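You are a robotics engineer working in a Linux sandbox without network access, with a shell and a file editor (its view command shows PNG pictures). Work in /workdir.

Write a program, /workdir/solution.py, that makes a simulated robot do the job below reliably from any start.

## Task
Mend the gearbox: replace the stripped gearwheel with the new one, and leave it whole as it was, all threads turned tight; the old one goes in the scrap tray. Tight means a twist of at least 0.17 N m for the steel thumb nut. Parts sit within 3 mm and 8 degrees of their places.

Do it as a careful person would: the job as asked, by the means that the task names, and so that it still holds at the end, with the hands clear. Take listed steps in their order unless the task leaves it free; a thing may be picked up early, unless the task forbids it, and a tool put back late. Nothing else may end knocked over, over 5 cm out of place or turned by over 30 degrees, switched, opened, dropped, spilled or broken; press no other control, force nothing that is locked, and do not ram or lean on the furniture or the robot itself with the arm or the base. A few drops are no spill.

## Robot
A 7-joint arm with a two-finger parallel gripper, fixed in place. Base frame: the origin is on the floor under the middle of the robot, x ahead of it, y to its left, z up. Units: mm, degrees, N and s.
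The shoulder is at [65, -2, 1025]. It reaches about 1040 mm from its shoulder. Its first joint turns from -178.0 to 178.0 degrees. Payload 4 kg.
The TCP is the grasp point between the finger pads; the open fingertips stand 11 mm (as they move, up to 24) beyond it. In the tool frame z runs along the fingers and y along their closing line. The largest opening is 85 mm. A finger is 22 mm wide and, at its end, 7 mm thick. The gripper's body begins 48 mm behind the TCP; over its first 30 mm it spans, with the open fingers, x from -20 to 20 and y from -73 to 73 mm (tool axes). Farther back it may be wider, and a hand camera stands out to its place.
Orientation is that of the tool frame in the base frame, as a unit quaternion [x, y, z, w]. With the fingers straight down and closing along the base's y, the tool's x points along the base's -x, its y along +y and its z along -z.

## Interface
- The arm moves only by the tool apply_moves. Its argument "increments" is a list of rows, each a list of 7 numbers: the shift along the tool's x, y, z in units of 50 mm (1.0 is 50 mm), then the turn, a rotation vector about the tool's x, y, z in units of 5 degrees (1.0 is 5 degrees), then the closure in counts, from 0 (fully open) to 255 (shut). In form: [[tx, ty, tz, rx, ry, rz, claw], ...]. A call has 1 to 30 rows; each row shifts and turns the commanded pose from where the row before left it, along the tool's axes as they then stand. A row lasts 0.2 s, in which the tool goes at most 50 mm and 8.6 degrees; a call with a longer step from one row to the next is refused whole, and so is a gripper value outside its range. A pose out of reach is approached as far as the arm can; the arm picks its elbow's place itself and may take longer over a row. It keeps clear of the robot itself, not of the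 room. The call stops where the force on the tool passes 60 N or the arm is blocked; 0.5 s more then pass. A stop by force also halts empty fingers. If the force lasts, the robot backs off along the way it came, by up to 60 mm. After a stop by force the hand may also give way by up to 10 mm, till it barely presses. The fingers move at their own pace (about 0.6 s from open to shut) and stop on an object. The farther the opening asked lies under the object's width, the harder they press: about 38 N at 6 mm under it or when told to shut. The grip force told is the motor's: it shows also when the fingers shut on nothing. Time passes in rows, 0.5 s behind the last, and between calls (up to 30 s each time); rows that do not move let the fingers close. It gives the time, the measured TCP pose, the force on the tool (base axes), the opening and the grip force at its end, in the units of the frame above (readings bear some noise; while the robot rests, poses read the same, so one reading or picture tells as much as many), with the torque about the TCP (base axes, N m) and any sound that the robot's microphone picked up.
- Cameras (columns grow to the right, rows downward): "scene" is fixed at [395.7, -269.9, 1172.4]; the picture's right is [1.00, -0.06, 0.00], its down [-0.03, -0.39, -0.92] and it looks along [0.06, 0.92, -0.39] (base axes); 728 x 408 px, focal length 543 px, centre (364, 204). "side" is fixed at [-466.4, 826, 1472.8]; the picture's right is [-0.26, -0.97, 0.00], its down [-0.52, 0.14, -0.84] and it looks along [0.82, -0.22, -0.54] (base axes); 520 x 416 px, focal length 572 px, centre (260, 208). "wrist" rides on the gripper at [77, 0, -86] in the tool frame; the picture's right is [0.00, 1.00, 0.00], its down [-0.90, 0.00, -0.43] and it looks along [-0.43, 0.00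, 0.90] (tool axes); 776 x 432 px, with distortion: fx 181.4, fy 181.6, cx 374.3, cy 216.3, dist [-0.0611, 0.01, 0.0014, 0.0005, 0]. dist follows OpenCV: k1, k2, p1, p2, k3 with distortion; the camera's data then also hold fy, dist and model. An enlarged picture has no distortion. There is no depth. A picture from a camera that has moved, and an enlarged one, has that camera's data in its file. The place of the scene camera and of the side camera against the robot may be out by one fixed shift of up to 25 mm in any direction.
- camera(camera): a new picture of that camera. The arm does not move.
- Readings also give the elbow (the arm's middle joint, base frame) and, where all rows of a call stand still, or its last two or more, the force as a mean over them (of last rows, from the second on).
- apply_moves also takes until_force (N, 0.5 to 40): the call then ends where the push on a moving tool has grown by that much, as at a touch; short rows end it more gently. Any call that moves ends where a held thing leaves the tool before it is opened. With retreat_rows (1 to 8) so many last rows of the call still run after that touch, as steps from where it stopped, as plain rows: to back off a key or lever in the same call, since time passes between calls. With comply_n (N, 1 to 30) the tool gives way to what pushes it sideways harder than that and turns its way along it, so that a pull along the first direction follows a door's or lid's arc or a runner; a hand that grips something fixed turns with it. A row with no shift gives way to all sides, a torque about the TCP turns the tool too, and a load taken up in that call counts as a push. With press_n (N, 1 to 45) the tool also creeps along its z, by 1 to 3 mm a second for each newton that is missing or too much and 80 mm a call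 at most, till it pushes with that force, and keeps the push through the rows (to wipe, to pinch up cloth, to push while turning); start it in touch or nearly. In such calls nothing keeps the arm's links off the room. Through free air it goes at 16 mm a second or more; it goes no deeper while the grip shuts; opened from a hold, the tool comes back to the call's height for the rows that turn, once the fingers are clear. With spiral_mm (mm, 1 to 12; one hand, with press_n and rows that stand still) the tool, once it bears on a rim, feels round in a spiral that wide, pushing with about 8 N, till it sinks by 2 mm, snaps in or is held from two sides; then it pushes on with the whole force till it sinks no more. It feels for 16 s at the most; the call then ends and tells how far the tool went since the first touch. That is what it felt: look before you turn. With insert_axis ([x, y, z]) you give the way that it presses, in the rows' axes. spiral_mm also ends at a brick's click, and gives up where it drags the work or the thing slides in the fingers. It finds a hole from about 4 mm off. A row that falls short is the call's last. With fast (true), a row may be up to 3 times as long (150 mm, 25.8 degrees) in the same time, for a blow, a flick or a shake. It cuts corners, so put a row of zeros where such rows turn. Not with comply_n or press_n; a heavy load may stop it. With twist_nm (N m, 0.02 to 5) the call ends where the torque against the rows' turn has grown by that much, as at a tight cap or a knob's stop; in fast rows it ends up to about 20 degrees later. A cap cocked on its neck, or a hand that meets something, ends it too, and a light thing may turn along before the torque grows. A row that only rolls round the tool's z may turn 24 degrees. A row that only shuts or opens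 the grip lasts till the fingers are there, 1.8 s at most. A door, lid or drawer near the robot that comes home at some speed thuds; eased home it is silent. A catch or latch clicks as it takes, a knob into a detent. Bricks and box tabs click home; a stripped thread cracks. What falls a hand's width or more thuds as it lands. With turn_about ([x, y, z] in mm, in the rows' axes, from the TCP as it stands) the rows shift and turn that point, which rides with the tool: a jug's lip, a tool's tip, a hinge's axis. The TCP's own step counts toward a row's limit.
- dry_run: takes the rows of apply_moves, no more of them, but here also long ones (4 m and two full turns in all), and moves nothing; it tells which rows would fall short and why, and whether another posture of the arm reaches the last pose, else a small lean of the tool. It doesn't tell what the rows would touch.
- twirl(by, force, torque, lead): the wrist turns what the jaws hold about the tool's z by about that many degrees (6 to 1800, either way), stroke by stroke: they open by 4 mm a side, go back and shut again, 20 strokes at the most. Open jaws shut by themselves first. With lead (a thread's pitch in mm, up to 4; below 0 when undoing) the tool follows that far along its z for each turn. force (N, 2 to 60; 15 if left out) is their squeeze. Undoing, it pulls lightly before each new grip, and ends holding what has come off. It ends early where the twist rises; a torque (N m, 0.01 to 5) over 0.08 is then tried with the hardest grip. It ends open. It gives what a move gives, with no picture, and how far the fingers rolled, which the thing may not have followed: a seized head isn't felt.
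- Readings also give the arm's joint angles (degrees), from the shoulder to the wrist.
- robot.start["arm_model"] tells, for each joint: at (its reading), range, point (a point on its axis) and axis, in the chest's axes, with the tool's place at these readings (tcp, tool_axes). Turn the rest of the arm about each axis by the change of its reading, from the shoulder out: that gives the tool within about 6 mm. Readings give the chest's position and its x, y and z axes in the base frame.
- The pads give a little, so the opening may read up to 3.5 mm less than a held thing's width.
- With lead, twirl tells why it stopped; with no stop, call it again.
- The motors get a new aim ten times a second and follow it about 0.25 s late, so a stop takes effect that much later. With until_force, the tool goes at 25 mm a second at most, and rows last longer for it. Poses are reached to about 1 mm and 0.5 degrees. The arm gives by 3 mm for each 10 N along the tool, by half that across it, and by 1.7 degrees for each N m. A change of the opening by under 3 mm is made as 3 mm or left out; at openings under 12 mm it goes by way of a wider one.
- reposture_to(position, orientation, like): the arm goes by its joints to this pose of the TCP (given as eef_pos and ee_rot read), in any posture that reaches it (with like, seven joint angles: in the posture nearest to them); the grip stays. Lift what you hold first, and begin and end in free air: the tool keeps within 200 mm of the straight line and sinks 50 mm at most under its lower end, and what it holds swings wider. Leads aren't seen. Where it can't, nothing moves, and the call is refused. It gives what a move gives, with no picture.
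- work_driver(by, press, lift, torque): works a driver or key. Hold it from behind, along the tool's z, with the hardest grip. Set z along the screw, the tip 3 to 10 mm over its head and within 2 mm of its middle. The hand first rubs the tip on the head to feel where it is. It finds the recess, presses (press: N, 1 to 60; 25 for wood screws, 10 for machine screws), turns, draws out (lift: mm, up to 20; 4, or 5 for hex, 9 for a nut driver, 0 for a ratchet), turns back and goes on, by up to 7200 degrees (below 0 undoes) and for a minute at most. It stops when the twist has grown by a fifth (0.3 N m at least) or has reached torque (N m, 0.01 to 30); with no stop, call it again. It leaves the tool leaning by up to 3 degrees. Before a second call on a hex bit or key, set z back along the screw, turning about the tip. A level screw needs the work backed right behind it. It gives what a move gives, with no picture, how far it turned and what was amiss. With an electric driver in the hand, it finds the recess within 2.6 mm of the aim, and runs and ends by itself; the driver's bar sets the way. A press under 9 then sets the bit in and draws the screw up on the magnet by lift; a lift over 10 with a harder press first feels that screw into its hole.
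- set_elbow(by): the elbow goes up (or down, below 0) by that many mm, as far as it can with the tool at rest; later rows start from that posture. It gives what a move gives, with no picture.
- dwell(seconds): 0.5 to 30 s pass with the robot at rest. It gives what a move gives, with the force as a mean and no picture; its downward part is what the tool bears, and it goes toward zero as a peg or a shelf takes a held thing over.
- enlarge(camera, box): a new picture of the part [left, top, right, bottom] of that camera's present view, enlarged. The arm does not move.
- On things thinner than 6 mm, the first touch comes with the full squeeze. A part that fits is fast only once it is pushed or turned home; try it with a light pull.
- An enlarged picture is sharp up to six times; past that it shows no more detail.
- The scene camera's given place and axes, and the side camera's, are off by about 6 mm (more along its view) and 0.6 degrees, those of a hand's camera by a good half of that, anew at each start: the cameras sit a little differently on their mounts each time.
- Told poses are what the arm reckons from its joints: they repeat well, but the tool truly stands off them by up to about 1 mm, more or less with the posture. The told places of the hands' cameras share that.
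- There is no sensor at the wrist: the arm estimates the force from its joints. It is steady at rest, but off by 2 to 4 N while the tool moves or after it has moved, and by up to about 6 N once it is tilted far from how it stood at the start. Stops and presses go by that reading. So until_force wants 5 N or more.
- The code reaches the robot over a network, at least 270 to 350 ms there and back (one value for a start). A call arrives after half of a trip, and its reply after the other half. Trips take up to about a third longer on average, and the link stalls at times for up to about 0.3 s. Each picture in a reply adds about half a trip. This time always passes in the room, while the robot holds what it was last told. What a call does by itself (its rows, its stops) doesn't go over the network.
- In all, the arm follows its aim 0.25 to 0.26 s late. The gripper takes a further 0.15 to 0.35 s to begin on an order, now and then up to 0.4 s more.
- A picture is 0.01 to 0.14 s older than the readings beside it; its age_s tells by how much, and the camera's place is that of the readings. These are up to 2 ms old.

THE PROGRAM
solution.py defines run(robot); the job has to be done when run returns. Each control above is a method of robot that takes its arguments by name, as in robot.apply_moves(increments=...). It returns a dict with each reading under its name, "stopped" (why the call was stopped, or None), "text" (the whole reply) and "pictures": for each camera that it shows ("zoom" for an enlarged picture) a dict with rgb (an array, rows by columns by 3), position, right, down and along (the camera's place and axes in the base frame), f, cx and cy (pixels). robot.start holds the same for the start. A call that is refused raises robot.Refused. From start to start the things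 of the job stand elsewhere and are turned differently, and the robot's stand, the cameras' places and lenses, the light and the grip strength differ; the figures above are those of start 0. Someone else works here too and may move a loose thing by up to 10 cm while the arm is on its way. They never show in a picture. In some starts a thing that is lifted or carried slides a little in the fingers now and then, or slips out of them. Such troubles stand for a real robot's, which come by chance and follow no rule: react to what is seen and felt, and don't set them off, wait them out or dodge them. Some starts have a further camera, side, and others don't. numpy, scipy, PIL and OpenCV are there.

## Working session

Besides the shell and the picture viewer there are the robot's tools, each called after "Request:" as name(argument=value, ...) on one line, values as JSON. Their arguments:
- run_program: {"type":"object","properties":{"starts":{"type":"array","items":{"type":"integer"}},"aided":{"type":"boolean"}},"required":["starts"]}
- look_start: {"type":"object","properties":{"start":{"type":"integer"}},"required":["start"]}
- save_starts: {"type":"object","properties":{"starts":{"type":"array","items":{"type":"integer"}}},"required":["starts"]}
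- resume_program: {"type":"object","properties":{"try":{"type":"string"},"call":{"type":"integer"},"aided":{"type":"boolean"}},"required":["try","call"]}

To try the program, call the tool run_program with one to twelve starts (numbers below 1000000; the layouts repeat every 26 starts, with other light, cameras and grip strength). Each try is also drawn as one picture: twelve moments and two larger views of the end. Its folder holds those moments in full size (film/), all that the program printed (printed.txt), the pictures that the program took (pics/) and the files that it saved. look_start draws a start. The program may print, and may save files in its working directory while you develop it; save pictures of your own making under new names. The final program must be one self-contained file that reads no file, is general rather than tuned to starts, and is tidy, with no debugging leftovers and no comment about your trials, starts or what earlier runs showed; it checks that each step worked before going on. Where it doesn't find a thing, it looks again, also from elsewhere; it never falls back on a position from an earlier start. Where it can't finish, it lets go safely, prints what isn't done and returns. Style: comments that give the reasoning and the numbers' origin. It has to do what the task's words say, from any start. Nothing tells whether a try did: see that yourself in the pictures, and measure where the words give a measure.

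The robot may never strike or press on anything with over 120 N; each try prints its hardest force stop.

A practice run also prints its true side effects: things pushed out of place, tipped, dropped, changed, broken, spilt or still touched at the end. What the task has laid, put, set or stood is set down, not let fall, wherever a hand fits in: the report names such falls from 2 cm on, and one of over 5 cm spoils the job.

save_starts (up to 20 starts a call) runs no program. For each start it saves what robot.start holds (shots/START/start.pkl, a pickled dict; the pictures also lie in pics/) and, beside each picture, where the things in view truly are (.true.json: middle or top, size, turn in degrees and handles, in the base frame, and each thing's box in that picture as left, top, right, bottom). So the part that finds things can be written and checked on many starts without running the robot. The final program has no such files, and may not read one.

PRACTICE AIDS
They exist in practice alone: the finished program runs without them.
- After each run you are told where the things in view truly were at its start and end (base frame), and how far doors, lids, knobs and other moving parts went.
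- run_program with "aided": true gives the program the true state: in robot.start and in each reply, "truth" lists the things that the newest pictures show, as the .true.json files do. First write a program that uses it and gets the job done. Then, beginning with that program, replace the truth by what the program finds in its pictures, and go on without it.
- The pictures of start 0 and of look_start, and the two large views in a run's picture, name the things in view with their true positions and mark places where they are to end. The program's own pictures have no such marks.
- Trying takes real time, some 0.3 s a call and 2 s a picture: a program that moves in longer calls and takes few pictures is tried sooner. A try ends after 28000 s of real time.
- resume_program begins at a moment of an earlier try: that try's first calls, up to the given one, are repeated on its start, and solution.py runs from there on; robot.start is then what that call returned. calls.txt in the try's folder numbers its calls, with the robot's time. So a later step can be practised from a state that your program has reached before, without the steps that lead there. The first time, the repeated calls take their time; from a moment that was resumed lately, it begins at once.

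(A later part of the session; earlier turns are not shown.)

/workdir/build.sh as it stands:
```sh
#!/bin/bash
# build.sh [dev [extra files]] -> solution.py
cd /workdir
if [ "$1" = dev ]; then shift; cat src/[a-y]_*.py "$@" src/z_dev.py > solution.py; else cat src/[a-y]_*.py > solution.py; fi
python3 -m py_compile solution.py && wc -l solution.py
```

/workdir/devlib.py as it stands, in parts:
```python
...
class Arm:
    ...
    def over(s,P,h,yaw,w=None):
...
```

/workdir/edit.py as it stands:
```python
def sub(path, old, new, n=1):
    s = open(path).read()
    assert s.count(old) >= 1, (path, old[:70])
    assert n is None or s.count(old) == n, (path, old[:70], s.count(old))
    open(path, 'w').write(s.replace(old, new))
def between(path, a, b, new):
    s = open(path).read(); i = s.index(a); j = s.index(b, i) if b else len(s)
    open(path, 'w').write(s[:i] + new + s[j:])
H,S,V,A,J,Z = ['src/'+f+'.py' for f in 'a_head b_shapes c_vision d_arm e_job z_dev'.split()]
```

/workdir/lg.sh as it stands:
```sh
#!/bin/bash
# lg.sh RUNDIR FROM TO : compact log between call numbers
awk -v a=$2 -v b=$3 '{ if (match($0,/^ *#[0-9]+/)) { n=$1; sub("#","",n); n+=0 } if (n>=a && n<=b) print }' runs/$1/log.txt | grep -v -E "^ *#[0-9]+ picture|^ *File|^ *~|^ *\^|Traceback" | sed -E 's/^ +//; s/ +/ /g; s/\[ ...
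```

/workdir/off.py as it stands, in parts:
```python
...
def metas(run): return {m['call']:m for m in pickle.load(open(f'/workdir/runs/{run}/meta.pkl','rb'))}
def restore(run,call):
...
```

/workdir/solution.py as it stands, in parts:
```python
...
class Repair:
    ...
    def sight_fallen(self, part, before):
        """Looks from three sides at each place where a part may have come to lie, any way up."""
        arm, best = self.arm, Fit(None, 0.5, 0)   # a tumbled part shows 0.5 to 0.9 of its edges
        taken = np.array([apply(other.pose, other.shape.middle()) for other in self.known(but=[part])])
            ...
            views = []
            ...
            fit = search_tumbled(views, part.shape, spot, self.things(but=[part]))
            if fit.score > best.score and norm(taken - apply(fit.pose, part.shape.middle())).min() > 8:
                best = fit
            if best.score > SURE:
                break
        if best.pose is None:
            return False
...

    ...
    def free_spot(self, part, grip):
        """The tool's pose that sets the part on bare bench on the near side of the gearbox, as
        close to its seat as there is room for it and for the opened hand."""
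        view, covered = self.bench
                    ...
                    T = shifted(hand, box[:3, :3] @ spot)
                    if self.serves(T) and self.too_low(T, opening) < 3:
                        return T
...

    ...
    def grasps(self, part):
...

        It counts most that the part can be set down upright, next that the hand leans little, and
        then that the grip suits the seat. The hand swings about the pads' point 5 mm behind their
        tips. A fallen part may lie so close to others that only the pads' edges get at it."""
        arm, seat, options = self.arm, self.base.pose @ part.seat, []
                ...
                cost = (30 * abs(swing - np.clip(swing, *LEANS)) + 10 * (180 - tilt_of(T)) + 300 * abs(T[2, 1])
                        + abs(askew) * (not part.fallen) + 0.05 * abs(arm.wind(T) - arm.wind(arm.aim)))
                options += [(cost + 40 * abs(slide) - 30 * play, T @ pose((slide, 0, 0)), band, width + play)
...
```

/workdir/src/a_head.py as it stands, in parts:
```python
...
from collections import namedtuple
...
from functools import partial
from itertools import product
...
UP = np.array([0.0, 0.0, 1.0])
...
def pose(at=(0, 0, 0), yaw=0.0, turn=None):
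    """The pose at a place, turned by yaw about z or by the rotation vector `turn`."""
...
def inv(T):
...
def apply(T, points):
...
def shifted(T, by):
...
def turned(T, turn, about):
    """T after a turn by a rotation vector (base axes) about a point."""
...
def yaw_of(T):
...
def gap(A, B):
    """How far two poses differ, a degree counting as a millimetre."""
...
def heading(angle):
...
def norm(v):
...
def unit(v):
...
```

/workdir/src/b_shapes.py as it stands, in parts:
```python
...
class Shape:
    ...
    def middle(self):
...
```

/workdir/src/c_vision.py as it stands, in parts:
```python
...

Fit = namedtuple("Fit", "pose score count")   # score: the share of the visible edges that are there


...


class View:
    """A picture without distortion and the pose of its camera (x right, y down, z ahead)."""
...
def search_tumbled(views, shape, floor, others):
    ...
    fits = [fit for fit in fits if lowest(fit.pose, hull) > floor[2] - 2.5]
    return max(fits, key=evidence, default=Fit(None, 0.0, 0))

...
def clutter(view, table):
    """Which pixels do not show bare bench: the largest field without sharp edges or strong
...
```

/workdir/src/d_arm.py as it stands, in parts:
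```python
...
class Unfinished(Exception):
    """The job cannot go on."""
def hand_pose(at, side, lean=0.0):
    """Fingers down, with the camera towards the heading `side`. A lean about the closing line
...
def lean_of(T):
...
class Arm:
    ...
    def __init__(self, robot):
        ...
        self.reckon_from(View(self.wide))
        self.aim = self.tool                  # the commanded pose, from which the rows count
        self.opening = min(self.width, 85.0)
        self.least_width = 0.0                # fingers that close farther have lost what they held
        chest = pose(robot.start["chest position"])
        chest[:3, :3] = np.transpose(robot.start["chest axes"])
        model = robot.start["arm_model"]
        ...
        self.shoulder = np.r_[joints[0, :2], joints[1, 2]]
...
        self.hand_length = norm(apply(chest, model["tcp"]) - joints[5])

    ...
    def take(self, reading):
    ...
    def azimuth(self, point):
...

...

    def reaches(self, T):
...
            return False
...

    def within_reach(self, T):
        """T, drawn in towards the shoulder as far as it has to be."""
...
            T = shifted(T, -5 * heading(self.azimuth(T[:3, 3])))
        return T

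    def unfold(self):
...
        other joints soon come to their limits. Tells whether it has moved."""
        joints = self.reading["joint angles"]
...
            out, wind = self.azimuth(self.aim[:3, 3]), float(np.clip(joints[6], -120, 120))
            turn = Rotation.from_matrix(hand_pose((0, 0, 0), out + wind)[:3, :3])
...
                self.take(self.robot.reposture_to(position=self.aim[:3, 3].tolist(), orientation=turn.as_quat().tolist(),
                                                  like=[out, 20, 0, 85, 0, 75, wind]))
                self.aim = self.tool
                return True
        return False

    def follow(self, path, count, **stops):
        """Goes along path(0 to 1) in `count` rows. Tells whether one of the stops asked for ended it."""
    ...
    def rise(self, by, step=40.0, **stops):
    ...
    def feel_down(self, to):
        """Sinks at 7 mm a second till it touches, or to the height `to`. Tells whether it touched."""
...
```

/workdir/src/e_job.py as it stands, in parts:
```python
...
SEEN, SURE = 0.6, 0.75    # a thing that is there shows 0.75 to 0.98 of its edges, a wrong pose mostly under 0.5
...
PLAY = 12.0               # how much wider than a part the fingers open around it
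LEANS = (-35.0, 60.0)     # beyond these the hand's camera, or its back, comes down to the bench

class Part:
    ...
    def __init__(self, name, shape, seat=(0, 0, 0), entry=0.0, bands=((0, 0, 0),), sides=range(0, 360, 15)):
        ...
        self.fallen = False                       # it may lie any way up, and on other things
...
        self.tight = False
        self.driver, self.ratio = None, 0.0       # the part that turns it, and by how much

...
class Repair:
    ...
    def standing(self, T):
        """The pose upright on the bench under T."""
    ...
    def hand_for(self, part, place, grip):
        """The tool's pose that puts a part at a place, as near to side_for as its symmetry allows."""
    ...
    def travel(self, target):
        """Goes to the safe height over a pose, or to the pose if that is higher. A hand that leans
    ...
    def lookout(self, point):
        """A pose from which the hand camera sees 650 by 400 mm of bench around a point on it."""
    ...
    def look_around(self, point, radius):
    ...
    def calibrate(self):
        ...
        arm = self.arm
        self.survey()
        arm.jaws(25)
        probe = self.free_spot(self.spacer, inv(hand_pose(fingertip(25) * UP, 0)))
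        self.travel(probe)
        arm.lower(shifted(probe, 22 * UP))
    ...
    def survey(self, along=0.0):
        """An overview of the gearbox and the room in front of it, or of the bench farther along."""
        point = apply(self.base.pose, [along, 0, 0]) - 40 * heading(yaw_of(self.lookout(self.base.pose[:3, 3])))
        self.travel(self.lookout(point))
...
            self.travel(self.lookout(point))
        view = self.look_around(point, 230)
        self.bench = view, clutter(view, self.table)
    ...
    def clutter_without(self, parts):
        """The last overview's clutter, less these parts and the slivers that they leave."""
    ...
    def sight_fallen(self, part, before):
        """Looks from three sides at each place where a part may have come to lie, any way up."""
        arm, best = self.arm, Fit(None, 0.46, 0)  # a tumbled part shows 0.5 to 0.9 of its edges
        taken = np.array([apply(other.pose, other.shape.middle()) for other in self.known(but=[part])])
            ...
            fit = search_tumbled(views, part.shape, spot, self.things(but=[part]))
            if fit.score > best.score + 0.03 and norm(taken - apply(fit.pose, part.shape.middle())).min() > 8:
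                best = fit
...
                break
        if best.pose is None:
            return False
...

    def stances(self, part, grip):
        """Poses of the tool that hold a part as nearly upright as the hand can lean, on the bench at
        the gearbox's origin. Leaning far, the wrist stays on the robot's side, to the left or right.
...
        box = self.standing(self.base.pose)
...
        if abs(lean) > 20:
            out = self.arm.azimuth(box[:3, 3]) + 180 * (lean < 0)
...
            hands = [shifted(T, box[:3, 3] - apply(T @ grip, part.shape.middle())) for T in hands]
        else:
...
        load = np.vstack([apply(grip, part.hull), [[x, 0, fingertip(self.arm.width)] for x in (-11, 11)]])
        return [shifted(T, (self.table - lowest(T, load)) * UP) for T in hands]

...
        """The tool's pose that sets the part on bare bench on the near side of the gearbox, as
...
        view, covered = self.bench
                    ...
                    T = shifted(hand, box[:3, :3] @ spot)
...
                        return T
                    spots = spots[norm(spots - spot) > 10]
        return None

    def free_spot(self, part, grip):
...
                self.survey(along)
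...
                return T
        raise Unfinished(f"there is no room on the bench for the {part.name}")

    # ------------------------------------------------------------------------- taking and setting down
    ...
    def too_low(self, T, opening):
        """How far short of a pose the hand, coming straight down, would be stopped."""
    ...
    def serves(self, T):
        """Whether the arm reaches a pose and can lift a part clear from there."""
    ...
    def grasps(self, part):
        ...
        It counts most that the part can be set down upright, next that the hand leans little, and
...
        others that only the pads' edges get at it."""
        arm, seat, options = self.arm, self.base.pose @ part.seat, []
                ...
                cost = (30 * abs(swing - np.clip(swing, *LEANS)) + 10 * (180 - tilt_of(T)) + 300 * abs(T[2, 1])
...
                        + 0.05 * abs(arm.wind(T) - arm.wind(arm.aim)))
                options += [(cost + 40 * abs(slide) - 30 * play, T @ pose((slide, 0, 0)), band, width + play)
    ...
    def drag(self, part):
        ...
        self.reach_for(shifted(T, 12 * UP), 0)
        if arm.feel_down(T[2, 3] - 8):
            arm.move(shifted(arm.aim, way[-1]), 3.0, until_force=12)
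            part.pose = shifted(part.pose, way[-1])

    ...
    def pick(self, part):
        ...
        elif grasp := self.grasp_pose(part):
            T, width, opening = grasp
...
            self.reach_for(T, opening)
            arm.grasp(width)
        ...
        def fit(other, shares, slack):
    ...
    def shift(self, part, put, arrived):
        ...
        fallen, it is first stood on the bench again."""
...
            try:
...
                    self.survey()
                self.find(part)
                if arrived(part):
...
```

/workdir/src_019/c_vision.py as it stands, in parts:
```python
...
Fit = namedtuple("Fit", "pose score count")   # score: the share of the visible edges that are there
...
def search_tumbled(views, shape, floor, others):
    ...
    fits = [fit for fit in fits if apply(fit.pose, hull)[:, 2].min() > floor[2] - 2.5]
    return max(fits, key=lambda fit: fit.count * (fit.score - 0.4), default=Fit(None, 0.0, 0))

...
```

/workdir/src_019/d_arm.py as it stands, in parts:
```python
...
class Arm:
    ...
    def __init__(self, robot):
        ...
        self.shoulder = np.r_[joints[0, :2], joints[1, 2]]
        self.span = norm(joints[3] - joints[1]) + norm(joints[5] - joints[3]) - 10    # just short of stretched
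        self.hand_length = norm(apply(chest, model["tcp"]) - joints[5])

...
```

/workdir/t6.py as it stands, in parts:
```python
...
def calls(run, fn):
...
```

View /tmp/m.png

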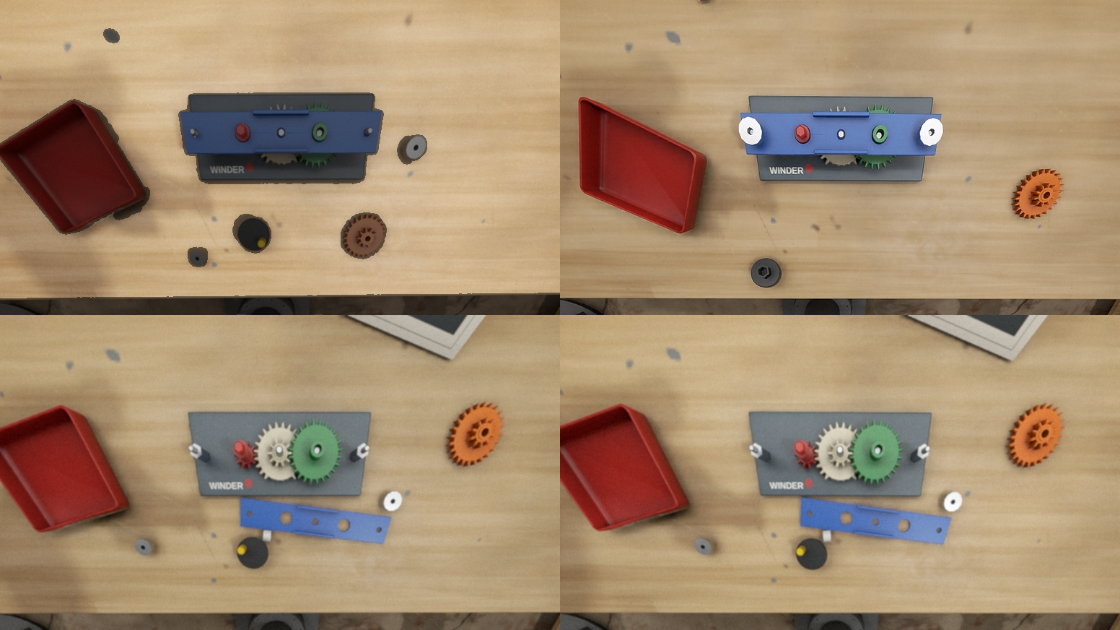

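```bash
cd /workdir && python3 - <<'E'
exec(open('edit.py').read())
sub(A,"        self.span = norm(joints[3] - joints[1]) + norm(joints[5] - joints[3]) - 10    # just short of stretched\n","        self.upper_arm, self.forearm = norm(joints[3] - joints[1]), norm(joints[5] - joints[3])\n")
between(A,'    def reaches(self, T):','    def follow','''    def overstretches(self, T):
        return norm(apply(T, -self.hand_length * UP) - self.shoulder) > self.upper_arm + self.forearm - 10

    def reaches(self, T):
        """Whether the arm takes a pose with its elbow up and bent by 135 degrees at most, and with
        its wrist bent down or aside: a wrist that comes straight flips over."""
        way = apply(T, -self.hand_length * UP) - self.shoulder
        cosine = (norm(way) ** 2 - self.upper_arm ** 2 - self.forearm ** 2) / (2 * self.upper_arm * self.forearm)
        if self.overstretches(T) or cosine < -0.7:
            return False
        droop = np.arccos((self.forearm + self.upper_arm * cosine) / norm(way)) - np.arcsin(unit(way)[2])
        forearm = pose(yaw=self.azimuth(self.shoulder + way)) @ pose(turn=(0, np.degrees(droop), 0))
        _, aside, up = T[:3, 2] @ forearm[:3, :3]
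        return 0.6 * abs(aside) - up > 0.25

    def within_reach(self, T):
        """T, drawn in towards the shoulder as far as it has to be."""
        while self.overstretches(T):
            T = shifted(T, -5 * heading(self.azimuth(T[:3, 3])))
        return T

    def unfold(self):
        """In free air, leaves a posture with the shoulder or the wrist bent backwards, in which
        other joints soon come to their limits."""
        joints = self.reading["joint angles"]
        if min(joints[1], joints[5]) < 0:
            out, wind = self.azimuth(self.aim[:3, 3]), float(np.clip(joints[6], -120, 120))
            turn = Rotation.from_matrix(hand_pose((0, 0, 0), out + wind)[:3, :3])
            with suppress(self.robot.Refused):
                self.take(self.robot.reposture_to(position=self.aim[:3, 3].tolist(), orientation=turn.as_quat().tolist(),
                                                  like=[out, 20, 0, 85, 0, 75, wind]))
                self.aim = self.tool

''')
sub(H,"from functools import","from contextlib import suppress\nfrom functools import")
sub(J,'''        self.travel(self.lookout(point))
        view = self.look_around(point, 230)''','''        self.travel(self.lookout(point))
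        if self.arm.unfold():
            self.travel(self.lookout(point))
        view = self.look_around(point, 230)''')
sub(A,'''                self.aim = self.tool

    def follow''','''                self.aim = self.tool
                return True
        return False

    def follow''')
sub(A,"other joints soon come to their limits.\"\"\"","other joints soon come to their limits. Tells whether it has moved.\"\"\"")
sub(J,'''            if best.score > SURE:
                break
        if best.pose is None''','''            if best.score > SURE or evidence(best) > 200:
                break
        if best.pose is None''')
sub(J,"if fit.score > best.score and norm(taken","if fit.score > best.score + 0.03 and norm(taken")
sub(J,"Fit(None, 0.5, 0)   #","Fit(None, 0.46, 0)  #")
sub(V,'''that are there


class View''','''that are there


def evidence(fit):
    """How many more edges a fit has found than the 40 in 100 that chance may give."""
    return fit.count * (fit.score - 0.4)


class View''')
sub(V,"key=lambda fit: fit.count * (fit.score - 0.4), default","key=evidence, default")
between(J,'    def stances(self, part, grip):','        load = np.vstack([apply(grip, part.hull), [[x','''    def stances(self, part, grip):
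        """Poses of the tool that hold a part as nearly upright as the hand can lean, on the bench at
        the gearbox's origin. Leaning far, the wrist stays on the robot's side, to the left or right.
        A gear held by its rim keeps the hand 32 mm up, which allows 10 degrees more."""
        box = self.standing(self.base.pose)
        square = self.hand_for(part, box, grip)
        lean = np.clip(lean_of(square), LEANS[0], LEANS[1] + 10 * (self.arm.width > 60))
        if abs(lean) > 20:
            out = self.arm.azimuth(box[:3, 3]) + 180 * (lean < 0)
            hands = [hand_pose(box[:3, 3], out + aside, lean) for aside in (65, -65, 90, -90)]
            hands = [shifted(T, box[:3, 3] - apply(T @ grip, part.shape.middle())) for T in hands]
        else:
            hands = [turned(square, turn * UP, box[:3, 3]) for turn in (0, 30, -30, 60, -60, 90, -90)]
''')
sub(J,'''        close to its seat as there is room for it and for the opened hand."""''','''        close to its seat as the last overview shows room for it and for the opened hand; else None."""''')
sub(J,"    def free_spot(self, part, grip):","    def room_for(self, part, grip):")
sub(J,"if self.serves(T) and self.too_low(T, opening) < 3:","if self.serves(T) and abs(self.arm.wind(T)) < 160 and self.too_low(T, opening) < 3:")
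sub(J,'''        raise Unfinished(f"there is no room on the bench for the {part.name}")
''','''        return None

    def free_spot(self, part, grip):
        """Room for a part, if need be farther along the bench."""
        for along in (None, 0, 220, -220):
            if along is not None:
                self.survey(along)
            if (T := self.room_for(part, grip)) is not None:
                return T
        raise Unfinished(f"there is no room on the bench for the {part.name}")
''')
sub(J,'''        self.tight = False
        self.driver''','''        self.tried = []                           # the tool's poses at which it was reached for when fallen
        self.tight = False
        self.driver''')
sub(J,"+ abs(askew) * (not part.fallen) + 0.05 * abs(arm.wind(T) - arm.wind(arm.aim)))","+ (400 * sum(gap(T, old) < 25 for old in part.tried) if part.fallen else abs(askew))\n                        + 0.05 * abs(arm.wind(T) - arm.wind(arm.aim)))")
sub(J,'''        then that the grip suits the seat. The hand swings about the pads' point 5 mm behind their
        tips. A fallen part may lie so close to others that only the pads' edges get at it."""''','''        then that the grip suits the seat or, for a fallen part, that it has not failed already. The
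        hand swings about the pads' point 5 mm behind their tips. A fallen part may lie so close to
        others that only the pads' edges get at it."""''')
sub(J,'''            T, width, opening = grasp
''','''            T, width, opening = grasp
            part.tried = [*part.tried, T] if part.fallen else []
''')
sub(J,'''        self.survey()
        for _ in range(12):
            try:
''','''        for attempt in range(14):
            try:
                if not attempt:
                    self.survey()
''')
E
./lg.sh 021_start30 419 426 170 | grep -v "= search"; ./lg.sh 021_start30 461 465 170 | grep -v "= search"; python3 t12.py 018_start16 018_start8 | cut -c1-420; timeout 500 python3 t11.py 0 4 5 15 16 21 22 23 28 42 47 | cut -c1-150;  python3 - <<'E'
exec(open('/workdir/t6.py').read().split("_s,_r=")[0])
run='021_start31'; k=max(k for k,_ in calls(run,'survey') if k<495); b=restore(run,k)[1]; j,v,m=restore(run,max(c for c in metas(run) if c<=495)); j.bench=b,clutter(b,j.table); j.bench=b,j.clutter_without([j.bridge])
T=inv(j.base.pose)@j.room_for(j.bridge,j.grip); print(T[:3,3],yaw_of(T))
E
```

```text
#420 t1273.3 n15 d[-0.06 -0.17 -0.15] r-120.0 pos [461.3, 429.8, 839.5] F [-0.2, -2.1, 0.5] Tz 0.05 w 20.0 0.1 j [ 22 63 -62 70 54 77 87] 
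< sight_fallen True
> pick spacer 
> grasp_pose spacer 
> drag spacer 
#422 t1293.7 n9 d[ 1.52 -65.05 -0.1 ] r74.5 pos [409.7, 382.7, 839.8] F [0.9, -1.2, 0.6] Tz -0.03 w 0.0 34.1 j [ 20 51 -50 87 42 62 12] 
#423 t1296.5 n10 d[-0.05 -0.07 48.44] r-0.1 uf10 pos [410.0, 383.4, 791.6] F [-0.6, -1.7, 0.7] Tz 0.1 w 0.0 33.9 j [ 22 55 -47 89 45 57 10] 
#424 t1299.8 n14 d[ 0.02 0. 20.03] r-0.0 uf6 pos [409.8, 383.2, 779.2] F [-1.7, -2.1, 1.7] Tz 0.01 w 0.0 33.1 j [ 22 56 -46 89 46 55 10] stopped in row 12: force
#425 t1303.7 n14 d[-39.96 -1.75 0.02] r-0.0 uf12 pos [410.5, 342.3, 779.2] F [-1.0, -0.6, -0.3] Tz 0.02 w 0.0 34.2 j [ 18 53 -45 96 47 52 10] 
!! Mishap there was no room for the fingers
PRINT spacer: there was no room for the fingers; trying again
> recover 
#426 t1305.0 n1 d[-0. -0. 0.] r0.0 pos [410.3, 342.5, 779.3] F [-1.1, -0.6, -0.4] Tz 0.03 w 11.9 0.0 j [ 18 53 -45 96 47 52 10] 
> find spacer 
#461 t1423.5 n9 d[22.78 25.53 -0.11] r72.5 pos [410.4, 383.7, 839.8] F [-1.4, -2.3, 0.9] Tz -0.01 w 0.0 34.5 j [ 36 43 -20 87 17 54 32] 
#462 t1426.3 n10 d[-0.2 -0.06 48.92] r-0.0 uf10 pos [410.4, 383.7, 790.0] F [-0.7, -1.0, 1.1] Tz -0.06 w 0.0 34.1 j [ 36 47 -18 90 18 46 30] 
#463 t1429.7 n14 d[-0.01 -0.01 19.69] r0.0 uf6 pos [410.2, 383.7, 779.0] F [0.4, -2.5, 0.9] Tz 0.07 w 0.0 33.4 j [ 37 48 -18 90 19 45 30] stopped in row 12: force
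#464 t1433.3 n14 d[-39.96 -1.83 -0.03] r0.0 uf12 pos [411.1, 342.4, 779.2] F [-1.0, -1.3, 0.4] Tz 0.06 w 0.0 34.8 j [ 33 45 -18 96 19 41 32] 
!! Mishap there was no room for the fingers
PRINT spacer: there was no room for the fingers; trying again
> recover 
#465 t1434.6 n1 d[-0. 0. 0.] r-0.0 pos [411.1, 342.6, 779.3] F [-0.9, -1.3, 0.4] Tz 0.05 w 11.9 0.2 j [ 33 45 -18 96 19 41 32] 
> find spacer 
start16: cra up-0.0 l0 y-0 [ -42 -109] 0.3s | thu up0.0 l0 y-0 [-144 -61] 0.2s | thu up0.0 l0 y0 [ 94 -98] 0.3s | bri up0.0 l0 y-0 [ 4 -167] 0.2s | spa up0.0 l0 y0 [-96 -94] 0.3s | out up0.0 l0 y-0 [246 0] 0.3s | str up-0.0 l0 y-0 [-102 -155] 0.2s | new up-0.0 l0 y-0 low0.0 0.1s | out up0.0 l0 y-0 low0.0 0.2s | spa up0.0 l0 y-0 low0.0 0.2s | bri up0.0 l0 y-0 low0.0 0.0s | thu up0.0 l0 y-0 low0.0 0.1s | thu up0.0 l0 y
start8: cra up-0.0 l0 y-0 [ -42 -108] 0.3s | thu up0.0 l0 y-0 [-158 -40] 0.2s | thu up0.0 l0 y-0 [152 -16] 0.3s | bri up0.0 l0 y0 [ 98 -104] 0.2s | spa up0.0 l0 y-0 [-92 -90] 0.3s | out up0.0 l0 y0 [ 42 -169] 0.3s | str up-0.0 l0 y0 [-146 -78] 0.2s | new up-0.0 l0 y-0 low0.0 0.1s | out up0.0 l0 y0 low0.0 0.2s | spa up0.0 l0 y0 low0.0 0.2s | bri up0.0 l0 y0 low0.0 0.0s | thu up0.0 l0 y0 low0.0 0.1s | thu up0.0 l0 y-0 
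0 thu tilt180 at[-186 16 7] w23.2+12 lean-24 side-0 wind-97 pinch[2 6 4] cpu1 -> lean60 wind50 tilt96 at[-168 -74] drop-0 cpu1
4 str tilt175 at[-136 -33 11] w64.5+12 lean-23 side4 wind-106 pinch[0 0 1] cpu0 -> lean70 wind88 tilt86 at[232 0] drop0 cpu1
5 new tilt159 at[ 42 -57 20] w64.5+12 lean-15 side-1 wind146 pinch[0 0 5] cpu0 -> lean70 wind84 tilt74 at[ 158 -138] drop0 cpu0
15 cra tilt151 at[ -37 -159 14] w46+12 lean-32 side9 wind16 pinch[ 0 0 18] cpu0 -> lean60 wind61 tilt60 at[ -42 -122] drop0 cpu0
16 cra tilt150 at[-90 -88 14] w46+12 lean-32 side-9 wind-89 pinch[ 0 0 18] cpu0 -> lean60 wind63 tilt60 at[ -42 -118] drop0 cpu0
21 cra tilt44 at[-66 -88 21] w46+12 lean-2 side-0 wind148 pinch[ 0 0 18] cpu0 -> lean42 wind60 tilt0 at[ -42 -122] drop0 cpu0
22 thu tilt179 at[-157 55 7] w23.2+12 lean-30 side1 wind-72 pinch[0 0 4] cpu0 -> lean60 wind67 tilt90 at[ -6 -108] drop0 cpu0
23 thu tilt180 at[ 129 -109 7] w23.2+12 lean-30 side-0 wind3 pinch[0 0 4] cpu0 -> lean60 wind84 tilt90 at[ 118 -104] drop0 cpu0
28 str tilt180 at[-184 4 10] w64.5+12 lean-30 side-0 wind69 pinch[0 0 5] cpu0 -> lean70 wind99 tilt80 at[ 242 -126] drop0 cpu0
42 new tilt176 at[173 19 11] w64.5+12 lean-28 side-3 wind109 pinch[0 0 2] cpu0 -> lean70 wind87 tilt80 at[ 138 -140] drop-0 cpu0
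47 new tilt61 at[ 55 -12 43] w64.5+12 lean-0 side5 wind-134 pinch[0 0 5] cpu0 -> lean60 wind82 tilt0 at[ 146 -108] drop7 cpu0
[239.91 -15.98  23.18] 119.85911126910031
```

```bash
cd /workdir && python3 - <<'E'
exec(open('edit.py').read())
sub(J,'''        if arm.feel_down(T[2, 3] - 8):
''','''        if arm.feel_down(T[2, 3] - 8):
            arm.rise(-2)                          # about 6 N
''')
sub(J,"LEANS = (-35.0, 60.0)","LEANS = (-37.0, 60.0)")
E
./build.sh dev && python3 smoke.py 23 38 2>&1 | tail -5
```

```text
1753 solution.py
23 ok
38 mishap there was no room for the fingers
```

Request:
run_program(starts=[41,42,43,44,45,46,47,48,49,50,51,52], aided=true)

```text
start 41: the program ran to its end; ended at 1844 s after 686 calls; force stops 0; side effects: none; picture: runs/022_start41/film.png
truly, at the start (base frame, mm): drive pinion middle [428.0, 573.0, 778.0], turned -45.0 degrees; gearwheel middle [626.0, 370.0, 750.0], turned 140.0 degrees; output gear middle [488.0, 513.0, 778.0], turned -45.0 degrees; gear bridge middle [458.0, 543.0, 790.0], turned -45.0 degrees; crank wheel middle [428.0, 573.0, 812.0], turned -45.0 degrees; steel thumb nut middle [391.0, 610.0, 796.0], turned -45.0 degrees; steel thumb nut middle [525.0, 476.0, 796.0], turned -45.0 degrees; stripped gearwheel middle [460.0, 545.0, 762.0], turned -45.0 degrees; scrap top [245.0, 736.0, 744.0], turned -53.0 degrees; gearbox base middle [458.0, 543.0, 769.0], turned -45.0 degrees; scrap tray middle [245.0, 736.0, 754.0], turned -53.0 degrees
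truly, at the end (base frame, mm): drive pinion middle [428.0, 573.0, 778.0], turned -45.0 degrees; gearwheel middle [458.0, 543.0, 762.0], turned 135.0 degrees; output gear middle [488.0, 513.0, 778.0], turned -45.0 degrees; gear bridge middle [458.0, 543.0, 790.0], turned -45.0 degrees; crank wheel middle [428.0, 573.0, 812.0], turned -44.0 degrees; steel thumb nut middle [391.0, 610.0, 796.0], turned -66.0 degrees; steel thumb nut middle [525.0, 475.0, 796.0], turned 116.0 degrees; stripped gearwheel middle [244.0, 727.0, 754.0], turned -46.0 degrees; scrap top [245.0, 736.0, 744.0], turned -53.0 degrees; scrap tray middle [245.0, 736.0, 754.0], turned -53.0 degrees; roller cheek middle [55.0, 819.0, 750.0], turned -32.0 degrees; gearbox base middle [458.0, 543.0, 769.0], turned -45.0 degrees
crank wheel: it slipped out of the fingers; trying again
crank wheel: it slipped out of the fingers; trying again
crank wheel: it slipped out of the fingers; trying again
spacer: it slipped out of the fingers; trying again
spacer: this grip does not suit its seat; trying again
The gearbox is mended.

start 42: the program ran to its end; ended at 1226 s after 554 calls; force stops 0; side effects: none; picture: runs/022_start42/film.png
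truly, at the start (base frame, mm): drive pinion middle [428.0, 502.0, 778.0], turned -45.0 degrees; gearwheel middle [549.0, 279.0, 750.0], turned 98.0 degrees; output gear middle [488.0, 442.0, 778.0], turned -45.0 degrees; gear bridge middle [458.0, 472.0, 790.0], turned -45.0 degrees; crank wheel middle [428.0, 502.0, 812.0], turned -45.0 degrees; steel thumb nut middle [391.0, 540.0, 796.0], turned -45.0 degrees; steel thumb nut middle [525.0, 405.0, 796.0], turned -45.0 degrees; stripped gearwheel middle [460.0, 474.0, 762.0], turned -45.0 degrees; scrap top [290.0, 637.0, 744.0], turned -55.0 degrees; gearbox base middle [458.0, 472.0, 769.0], turned -45.0 degrees; scrap tray middle [290.0, 637.0, 754.0], turned -55.0 degrees
truly, at the end (base frame, mm): drive pinion middle [428.0, 502.0, 778.0], turned -45.0 degrees; gearwheel middle [458.0, 472.0, 762.0], turned 135.0 degrees; shaft spacer middle [457.0, 472.0, 778.0], turned -45.0 degrees; output gear middle [488.0, 442.0, 778.0], turned -45.0 degrees; gear bridge middle [458.0, 472.0, 790.0], turned -46.0 degrees; crank wheel middle [428.0, 503.0, 812.0], turned -45.0 degrees; steel thumb nut middle [391.0, 540.0, 796.0], turned -90.0 degrees; steel thumb nut middle [524.0, 404.0, 796.0], turned 146.0 degrees; stripped gearwheel middle [288.0, 630.0, 754.0], turned -45.0 degrees; scrap top [290.0, 637.0, 744.0], turned -55.0 degrees; scrap tray middle [290.0, 637.0, 754.0], turned -55.0 degrees; gearbox base middle [457.0, 472.0, 769.0], turned -45.0 degrees; roller cheek middle [55.0, 748.0, 750.0], turned -32.0 degrees; gearbox leaflet middle [671.0, 632.0, 873.0], turned -36.0 degrees
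The gearbox is mended.

start 43: the program ran to its end; ended at 1334 s after 607 calls; force stops 0; side effects: none; picture: runs/022_start43/film.png
truly, at the start (base frame, mm): drive pinion middle [428.0, 502.0, 778.0], turned -45.0 degrees; gearwheel middle [552.0, 223.0, 750.0], turned -36.0 degrees; output gear middle [488.0, 442.0, 778.0], turned -45.0 degrees; gear bridge middle [458.0, 472.0, 790.0], turned -45.0 degrees; crank wheel middle [428.0, 502.0, 812.0], turned -45.0 degrees; steel thumb nut middle [391.0, 540.0, 796.0], turned -45.0 degrees; steel thumb nut middle [525.0, 405.0, 796.0], turned -45.0 degrees; stripped gearwheel middle [460.0, 474.0, 762.0], turned -45.0 degrees; scrap top [246.0, 704.0, 744.0], turned -53.0 degrees; roller cheek middle [55.0, 748.0, 750.0], turned -32.0 degrees; scrap tray middle [246.0, 704.0, 754.0], turned -53.0 degrees
truly, at the end (base frame, mm): drive pinion middle [427.0, 502.0, 778.0], turned -44.0 degrees; gearwheel middle [457.0, 472.0, 762.0], turned 30.0 degrees; output gear middle [486.0, 442.0, 778.0], turned -45.0 degrees; gear bridge middle [457.0, 472.0, 790.0], turned -46.0 degrees; crank wheel middle [427.0, 502.0, 812.0], turned -43.0 degrees; steel thumb nut middle [390.0, 539.0, 796.0], turned -67.0 degrees; steel thumb nut middle [523.0, 404.0, 796.0], turned 148.0 degrees; stripped gearwheel middle [246.0, 695.0, 754.0], turned -45.0 degrees; scrap top [246.0, 704.0, 744.0], turned -53.0 degrees; scrap tray middle [246.0, 704.0, 754.0], turned -53.0 degrees; roller cheek middle [55.0, 748.0, 750.0], turned -32.0 degrees; gearbox base middle [457.0, 472.0, 769.0], turned -45.0 degrees
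new gearwheel: the fingers stand 21 mm apart, not 28; trying again
The gearbox is mended.

start 44: the program ran to its end; ended at 1185 s after 537 calls; force stops 0; side effects: none; picture: runs/022_start44/film.png
truly, at the start (base frame, mm): drive pinion middle [428.0, 432.0, 778.0], turned -45.0 degrees; gearwheel middle [640.0, 230.0, 750.0], turned 7.0 degrees; output gear middle [488.0, 372.0, 778.0], turned -45.0 degrees; gear bridge middle [458.0, 402.0, 790.0], turned -45.0 degrees; crank wheel middle [428.0, 432.0, 812.0], turned -45.0 degrees; steel thumb nut middle [391.0, 469.0, 796.0], turned -45.0 degrees; steel thumb nut middle [525.0, 334.0, 796.0], turned -45.0 degrees; stripped gearwheel middle [460.0, 403.0, 762.0], turned -45.0 degrees; scrap top [256.0, 508.0, 744.0], turned -31.0 degrees; gearbox base middle [458.0, 402.0, 769.0], turned -45.0 degrees; gearbox leaflet middle [694.0, 549.0, 873.0], turned -46.0 degrees; scrap tray middle [256.0, 508.0, 754.0], turned -31.0 degrees
truly, at the end (base frame, mm): drive pinion middle [427.0, 433.0, 778.0], turned -45.0 degrees; gearwheel middle [457.0, 403.0, 762.0], turned 134.0 degrees; output gear middle [487.0, 372.0, 778.0], turned -46.0 degrees; gear bridge middle [457.0, 403.0, 790.0], turned -45.0 degrees; crank wheel middle [427.0, 433.0, 812.0], turned -44.0 degrees; steel thumb nut middle [390.0, 470.0, 796.0], turned -87.0 degrees; steel thumb nut middle [523.0, 335.0, 796.0], turned 120.0 degrees; stripped gearwheel middle [253.0, 500.0, 754.0], turned -45.0 degrees; scrap top [256.0, 508.0, 744.0], turned -31.0 degrees; scrap tray middle [256.0, 508.0, 754.0], turned -31.0 degrees; gearbox base middle [457.0, 402.0, 769.0], turned -45.0 degrees; roller cheek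 middle [55.0, 677.0, 750.0], turned -32.0 degrees
The gearbox is mended.

start 45: the program ran to its end; ended at 1674 s after 627 calls; force stops 0; side effects: none; picture: runs/022_start45/film.png
truly, at the start (base frame, mm): drive pinion middle [534.0, 467.0, 778.0], turned -45.0 degrees; gearwheel middle [751.0, 251.0, 750.0], turned 87.0 degrees; output gear middle [594.0, 407.0, 778.0], turned -45.0 degrees; gear bridge middle [564.0, 437.0, 790.0], turned -45.0 degrees; crank wheel middle [534.0, 467.0, 812.0], turned -45.0 degrees; steel thumb nut middle [497.0, 504.0, 796.0], turned -45.0 degrees; steel thumb nut middle [631.0, 370.0, 796.0], turned -45.0 degrees; stripped gearwheel middle [566.0, 439.0, 762.0], turned -45.0 degrees; scrap top [332.0, 560.0, 744.0], turned -14.0 degrees; gearbox base middle [564.0, 437.0, 769.0], turned -45.0 degrees; scrap tray middle [332.0, 560.0, 754.0], turned -14.0 degrees
truly, at the end (base frame, mm): drive pinion middle [534.0, 467.0, 778.0], turned -45.0 degrees; gearwheel middle [563.0, 437.0, 762.0], turned 136.0 degrees; output gear middle [593.0, 406.0, 778.0], turned -48.0 degrees; gear bridge middle [564.0, 437.0, 790.0], turned -46.0 degrees; crank wheel middle [534.0, 467.0, 812.0], turned -45.0 degrees; steel thumb nut middle [497.0, 505.0, 796.0], turned -63.0 degrees; steel thumb nut middle [629.0, 368.0, 796.0], turned 116.0 degrees; stripped gearwheel middle [329.0, 552.0, 754.0], turned -45.0 degrees; scrap top [332.0, 560.0, 744.0], turned -14.0 degrees; scrap tray middle [332.0, 560.0, 754.0], turned -14.0 degrees; roller cheek middle [161.0, 713.0, 750.0], turned -32.0 degrees; gearbox base middle [563.0, 436.0, 769.0], turned -46.0 degrees
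crank wheel: it slipped out of the fingers; trying again
The gearbox is mended.

start 46: the program ran to its end; ended at 1280 s after 592 calls; force stops 0; side effects: none; picture: runs/022_start46/film.png
truly, at the start (base frame, mm): drive pinion middle [357.0, 432.0, 778.0], turned -45.0 degrees; gearwheel middle [488.0, 229.0, 750.0], turned 14.0 degrees; output gear middle [418.0, 372.0, 778.0], turned -45.0 degrees; gear bridge middle [387.0, 402.0, 790.0], turned -45.0 degrees; crank wheel middle [357.0, 432.0, 812.0], turned -45.0 degrees; steel thumb nut middle [320.0, 469.0, 796.0], turned -45.0 degrees; steel thumb nut middle [455.0, 334.0, 796.0], turned -45.0 degrees; stripped gearwheel middle [389.0, 403.0, 762.0], turned -45.0 degrees; scrap top [214.0, 540.0, 744.0], turned -66.0 degrees; gearbox base middle [387.0, 402.0, 769.0], turned -45.0 degrees; scrap tray middle [214.0, 540.0, 754.0], turned -66.0 degrees
truly, at the end (base frame, mm): drive pinion middle [357.0, 432.0, 778.0], turned -44.0 degrees; gearwheel middle [387.0, 401.0, 762.0], turned 134.0 degrees; output gear middle [417.0, 371.0, 778.0], turned -46.0 degrees; gear bridge middle [387.0, 401.0, 790.0], turned -46.0 degrees; crank wheel middle [357.0, 432.0, 812.0], turned -43.0 degrees; steel thumb nut middle [320.0, 469.0, 796.0], turned -84.0 degrees; steel thumb nut middle [453.0, 333.0, 796.0], turned 149.0 degrees; stripped gearwheel middle [213.0, 533.0, 754.0], turned -45.0 degrees; scrap top [214.0, 540.0, 744.0], turned -66.0 degrees; scrap tray middle [214.0, 540.0, 754.0], turned -66.0 degrees; gearbox base middle [387.0, 401.0, 769.0], turned -46.0 degrees; roller cheek middle [-16.0, 677.0, 750.0], turned -32.0 degrees; gearbox leaflet middle [526.0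, 678.0, 873.0], turned -42.0 degrees
stripped gearwheel: it slipped out of the fingers; trying again
The gearbox is mended. The fingers slip round the thumb nut at the output end at about 0.17 N m; it may not be tight.

start 47: the program ran to its end; ended at 1265 s after 546 calls; force stops 0; side effects: none; picture: runs/022_start47/film.png
truly, at the start (base frame, mm): drive pinion middle [499.0, 502.0, 778.0], turned -45.0 degrees; gearwheel middle [622.0, 259.0, 750.0], turned 143.0 degrees; shaft spacer middle [529.0, 472.0, 778.0], turned -45.0 degrees; output gear middle [559.0, 442.0, 778.0], turned -45.0 degrees; gear bridge middle [529.0, 472.0, 790.0], turned -45.0 degrees; crank wheel middle [499.0, 502.0, 812.0], turned -45.0 degrees; steel thumb nut middle [462.0, 540.0, 796.0], turned -45.0 degrees; steel thumb nut middle [596.0, 405.0, 796.0], turned -45.0 degrees; stripped gearwheel middle [530.0, 474.0, 762.0], turned -45.0 degrees; scrap top [395.0, 610.0, 744.0], turned -123.0 degrees
truly, at the end (base frame, mm): drive pinion middle [498.0, 502.0, 778.0], turned -45.0 degrees; gearwheel middle [529.0, 472.0, 762.0], turned 135.0 degrees; shaft spacer middle [529.0, 472.0, 778.0], turned -45.0 degrees; output gear middle [559.0, 442.0, 778.0], turned -45.0 degrees; gear bridge middle [529.0, 472.0, 790.0], turned -45.0 degrees; crank wheel middle [498.0, 502.0, 812.0], turned -44.0 degrees; steel thumb nut middle [461.0, 539.0, 796.0], turned -84.0 degrees; steel thumb nut middle [596.0, 405.0, 796.0], turned 122.0 degrees; stripped gearwheel middle [391.0, 603.0, 754.0], turned -45.0 degrees; scrap top [395.0, 610.0, 744.0], turned -123.0 degrees; scrap tray middle [395.0, 610.0, 754.0], turned -123.0 degrees; gearbox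 base middle [528.0, 472.0, 769.0], turned -45.0 degrees; gearbox leaflet middle [667.0, 719.0, 873.0], turned -32.0 degrees; roller cheek middle [125.0, 748.0, 750.0], turned -32.0 degrees
The gearbox is mended.

start 48: the program ran to its end; ended at 1216 s after 546 calls; force stops 0; side effects: none; picture: runs/022_start48/film.png
truly, at the start (base frame, mm): drive pinion middle [357.0, 502.0, 778.0], turned -45.0 degrees; gearwheel middle [634.0, 256.0, 750.0], turned 158.0 degrees; output gear middle [418.0, 442.0, 778.0], turned -45.0 degrees; gear bridge middle [387.0, 472.0, 790.0], turned -45.0 degrees; crank wheel middle [357.0, 502.0, 812.0], turned -45.0 degrees; steel thumb nut middle [320.0, 540.0, 796.0], turned -45.0 degrees; steel thumb nut middle [455.0, 405.0, 796.0], turned -45.0 degrees; stripped gearwheel middle [389.0, 474.0, 762.0], turned -45.0 degrees; scrap top [141.0, 611.0, 744.0], turned -20.0 degrees; gearbox base middle [387.0, 472.0, 769.0], turned -45.0 degrees; scrap tray middle [141.0, 611.0, 754.0], turned -20.0 degrees
truly, at the end (base frame, mm): drive pinion middle [358.0, 504.0, 778.0], turned -45.0 degrees; gearwheel middle [387.0, 473.0, 762.0], turned 134.0 degrees; output gear middle [417.0, 443.0, 778.0], turned -46.0 degrees; gear bridge middle [387.0, 473.0, 790.0], turned -46.0 degrees; crank wheel middle [358.0, 504.0, 812.0], turned -43.0 degrees; steel thumb nut middle [321.0, 541.0, 796.0], turned -34.0 degrees; steel thumb nut middle [454.0, 405.0, 796.0], turned 117.0 degrees; stripped gearwheel middle [141.0, 603.0, 754.0], turned -45.0 degrees; scrap top [141.0, 611.0, 744.0], turned -20.0 degrees; scrap tray middle [141.0, 611.0, 754.0], turned -20.0 degrees; roller cheek middle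 [-16.0, 748.0, 750.0], turned -32.0 degrees; gearbox base middle [387.0, 473.0, 769.0], turned -46.0 degrees; gearbox leaflet middle [523.0, 749.0, 873.0], turned -42.0 degrees
The gearbox is mended.

start 49: the program ran to its end; ended at 1277 s after 568 calls; force stops 0; side effects: none; picture: runs/022_start49/film.png
truly, at the start (base frame, mm): drive pinion middle [464.0, 467.0, 778.0], turned -45.0 degrees; gearwheel middle [689.0, 212.0, 750.0], turned -117.0 degrees; output gear middle [524.0, 407.0, 778.0], turned -45.0 degrees; gear bridge middle [494.0, 437.0, 790.0], turned -45.0 degrees; crank wheel middle [464.0, 467.0, 812.0], turned -45.0 degrees; steel thumb nut middle [426.0, 504.0, 796.0], turned -45.0 degrees; steel thumb nut middle [561.0, 370.0, 796.0], turned -45.0 degrees; stripped gearwheel middle [495.0, 439.0, 762.0], turned -45.0 degrees; scrap top [274.0, 554.0, 744.0], turned -43.0 degrees; scrap tray middle [274.0, 554.0, 754.0], turned -43.0 degrees; gearbox base middle [494.0, 437.0, 769.0], turned -45.0 degrees
truly, at the end (base frame, mm): drive pinion middle [463.0, 468.0, 778.0], turned -45.0 degrees; gearwheel middle [493.0, 438.0, 762.0], turned -46.0 degrees; output gear middle [523.0, 407.0, 778.0], turned -46.0 degrees; gear bridge middle [493.0, 438.0, 790.0], turned -46.0 degrees; crank wheel middle [463.0, 468.0, 812.0], turned -44.0 degrees; steel thumb nut middle [426.0, 505.0, 796.0], turned -91.0 degrees; steel thumb nut middle [560.0, 370.0, 796.0], turned 152.0 degrees; stripped gearwheel middle [271.0, 548.0, 754.0], turned -45.0 degrees; scrap top [274.0, 554.0, 744.0], turned -43.0 degrees; scrap tray middle [274.0, 554.0, 754.0], turned -43.0 degrees; gearbox base middle [493.0, 437.0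, 769.0], turned -45.0 degrees; roller cheek middle [90.0, 713.0, 750.0], turned -32.0 degrees; gearbox leaflet middle [616.0, 672.0, 873.0], turned -44.0 degrees
The gearbox is mended.

start 50: the program ran to its end; ended at 1213 s after 556 calls; force stops 0; side effects: none; picture: runs/022_start50/film.png
truly, at the start (base frame, mm): drive pinion middle [464.0, 396.0, 778.0], turned -45.0 degrees; gearwheel middle [594.0, 190.0, 750.0], turned 5.0 degrees; output gear middle [524.0, 336.0, 778.0], turned -45.0 degrees; gear bridge middle [494.0, 366.0, 790.0], turned -45.0 degrees; crank wheel middle [464.0, 396.0, 812.0], turned -45.0 degrees; steel thumb nut middle [426.0, 433.0, 796.0], turned -45.0 degrees; steel thumb nut middle [561.0, 299.0, 796.0], turned -45.0 degrees; stripped gearwheel middle [495.0, 368.0, 762.0], turned -45.0 degrees; scrap top [284.0, 473.0, 744.0], turned -46.0 degrees
truly, at the end (base frame, mm): drive pinion middle [464.0, 397.0, 778.0], turned -43.0 degrees; gearwheel middle [494.0, 367.0, 762.0], turned 134.0 degrees; output gear middle [523.0, 336.0, 778.0], turned -46.0 degrees; gear bridge middle [493.0, 367.0, 790.0], turned -45.0 degrees; crank wheel middle [464.0, 397.0, 812.0], turned -43.0 degrees; steel thumb nut middle [427.0, 434.0, 796.0], turned -89.0 degrees; steel thumb nut middle [560.0, 299.0, 796.0], turned 117.0 degrees; stripped gearwheel middle [282.0, 465.0, 754.0], turned -45.0 degrees; scrap top [284.0, 473.0, 744.0], turned -46.0 degrees; scrap tray middle [284.0, 473.0, 754.0], turned -46.0 degrees; gearbox base middle [494.0, 367.0, 769.0], turned -45.0 degrees; roller cheek middle [90.0, 642.0, 750.0], turned -32.0 degrees; gearbox leaflet middle [697.0, 528.0, 873.0], turned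 -46.0 degrees
The gearbox is mended.

start 51: the program ran to its end; ended at 1290 s after 574 calls; force stops 0; side effects: none; picture: runs/022_start51/film.png
truly, at the start (base frame, mm): drive pinion middle [428.0, 432.0, 778.0], turned -45.0 degrees; gearwheel middle [599.0, 282.0, 750.0], turned 145.0 degrees; shaft spacer middle [458.0, 402.0, 778.0], turned -45.0 degrees; output gear middle [488.0, 372.0, 778.0], turned -45.0 degrees; gear bridge middle [458.0, 402.0, 790.0], turned -45.0 degrees; crank wheel middle [428.0, 432.0, 812.0], turned -45.0 degrees; steel thumb nut middle [391.0, 469.0, 796.0], turned -45.0 degrees; steel thumb nut middle [525.0, 334.0, 796.0], turned -45.0 degrees; stripped gearwheel middle [460.0, 403.0, 762.0], turned -45.0 degrees; scrap top [245.0, 579.0, 744.0], turned -26.0 degrees; gearbox base middle [458.0, 402.0, 769.0], turned -45.0 degrees; scrap tray middle [245.0, 579.0, 754.0], turned -26.0 degrees
truly, at the end (base frame, mm): drive pinion middle [428.0, 432.0, 778.0], turned -45.0 degrees; gearwheel middle [458.0, 402.0, 762.0], turned 134.0 degrees; output gear middle [488.0, 371.0, 778.0], turned -45.0 degrees; gear bridge middle [458.0, 402.0, 790.0], turned -45.0 degrees; crank wheel middle [429.0, 432.0, 812.0], turned -45.0 degrees; steel thumb nut middle [391.0, 469.0, 796.0], turned -55.0 degrees; steel thumb nut middle [525.0, 334.0, 796.0], turned 126.0 degrees; stripped gearwheel middle [244.0, 571.0, 754.0], turned -45.0 degrees; scrap top [245.0, 579.0, 744.0], turned -26.0 degrees; scrap tray middle [245.0, 579.0, 754.0], turned -26.0 degrees; roller cheek middle [55.0, 677.0, 750.0], turned -32.0 degrees; gearbox base middle [458.0, 402.0, 769.0], turned -45.0 degrees; gearbox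 leaflet middle [574.0, 656.0, 873.0], turned -36.0 degrees; yellow t-shirt middle [285.0, 959.0, 775.0], its own corners (two of the hem, then the upper outer ends) [[260.0, 899.0, 741.0], [262.0, 968.0, 741.0], [367.0, 1025.0, 741.0], [330.0, 948.0, 741.0]], the middle of its top edge [311.0, 954.0, 817.0], 17% lying open
output gear: it slipped out of the fingers; trying again
new gearwheel: the fingers stand 21 mm apart, not 28; trying again
The gearbox is mended.

start 52: the program ran to its end; ended at 1254 s after 542 calls; force stops 0; side effects: none; picture: runs/022_start52/film.png
truly, at the start (base frame, mm): drive pinion middle [499.0, 502.0, 778.0], turned -45.0 degrees; gearwheel middle [631.0, 233.0, 750.0], turned -46.0 degrees; output gear middle [559.0, 442.0, 778.0], turned -45.0 degrees; gear bridge middle [529.0, 472.0, 790.0], turned -45.0 degrees; crank wheel middle [499.0, 502.0, 812.0], turned -45.0 degrees; steel thumb nut middle [462.0, 540.0, 796.0], turned -45.0 degrees; steel thumb nut middle [596.0, 405.0, 796.0], turned -45.0 degrees; stripped gearwheel middle [530.0, 474.0, 762.0], turned -45.0 degrees; scrap top [347.0, 672.0, 744.0], turned -24.0 degrees; gearbox base middle [529.0, 472.0, 769.0], turned -45.0 degrees; scrap tray middle [347.0, 672.0, 754.0], turned -24.0 degrees
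truly, at the end (base frame, mm): drive pinion middle [498.0, 501.0, 778.0], turned -45.0 degrees; gearwheel middle [529.0, 471.0, 762.0], turned -45.0 degrees; output gear middle [559.0, 441.0, 778.0], turned -45.0 degrees; gear bridge middle [528.0, 471.0, 790.0], turned -45.0 degrees; crank wheel middle [498.0, 502.0, 812.0], turned -45.0 degrees; steel thumb nut middle [461.0, 538.0, 796.0], turned -55.0 degrees; steel thumb nut middle [596.0, 404.0, 796.0], turned 152.0 degrees; stripped gearwheel middle [343.0, 663.0, 754.0], turned -45.0 degrees; scrap top [347.0, 672.0, 744.0], turned -24.0 degrees; scrap tray middle [347.0, 672.0, 754.0], turned -24.0 degrees; roller cheek middle [125.0, 748.0, 750.0], turned -32.0 degrees; gearbox base middle [528.0, 471.0, 769.0], turned -45.0 degrees; gearbox leaflet middle [695.0, 758.0, 873.0], turned -63.0 degrees
The gearbox is mended.
```

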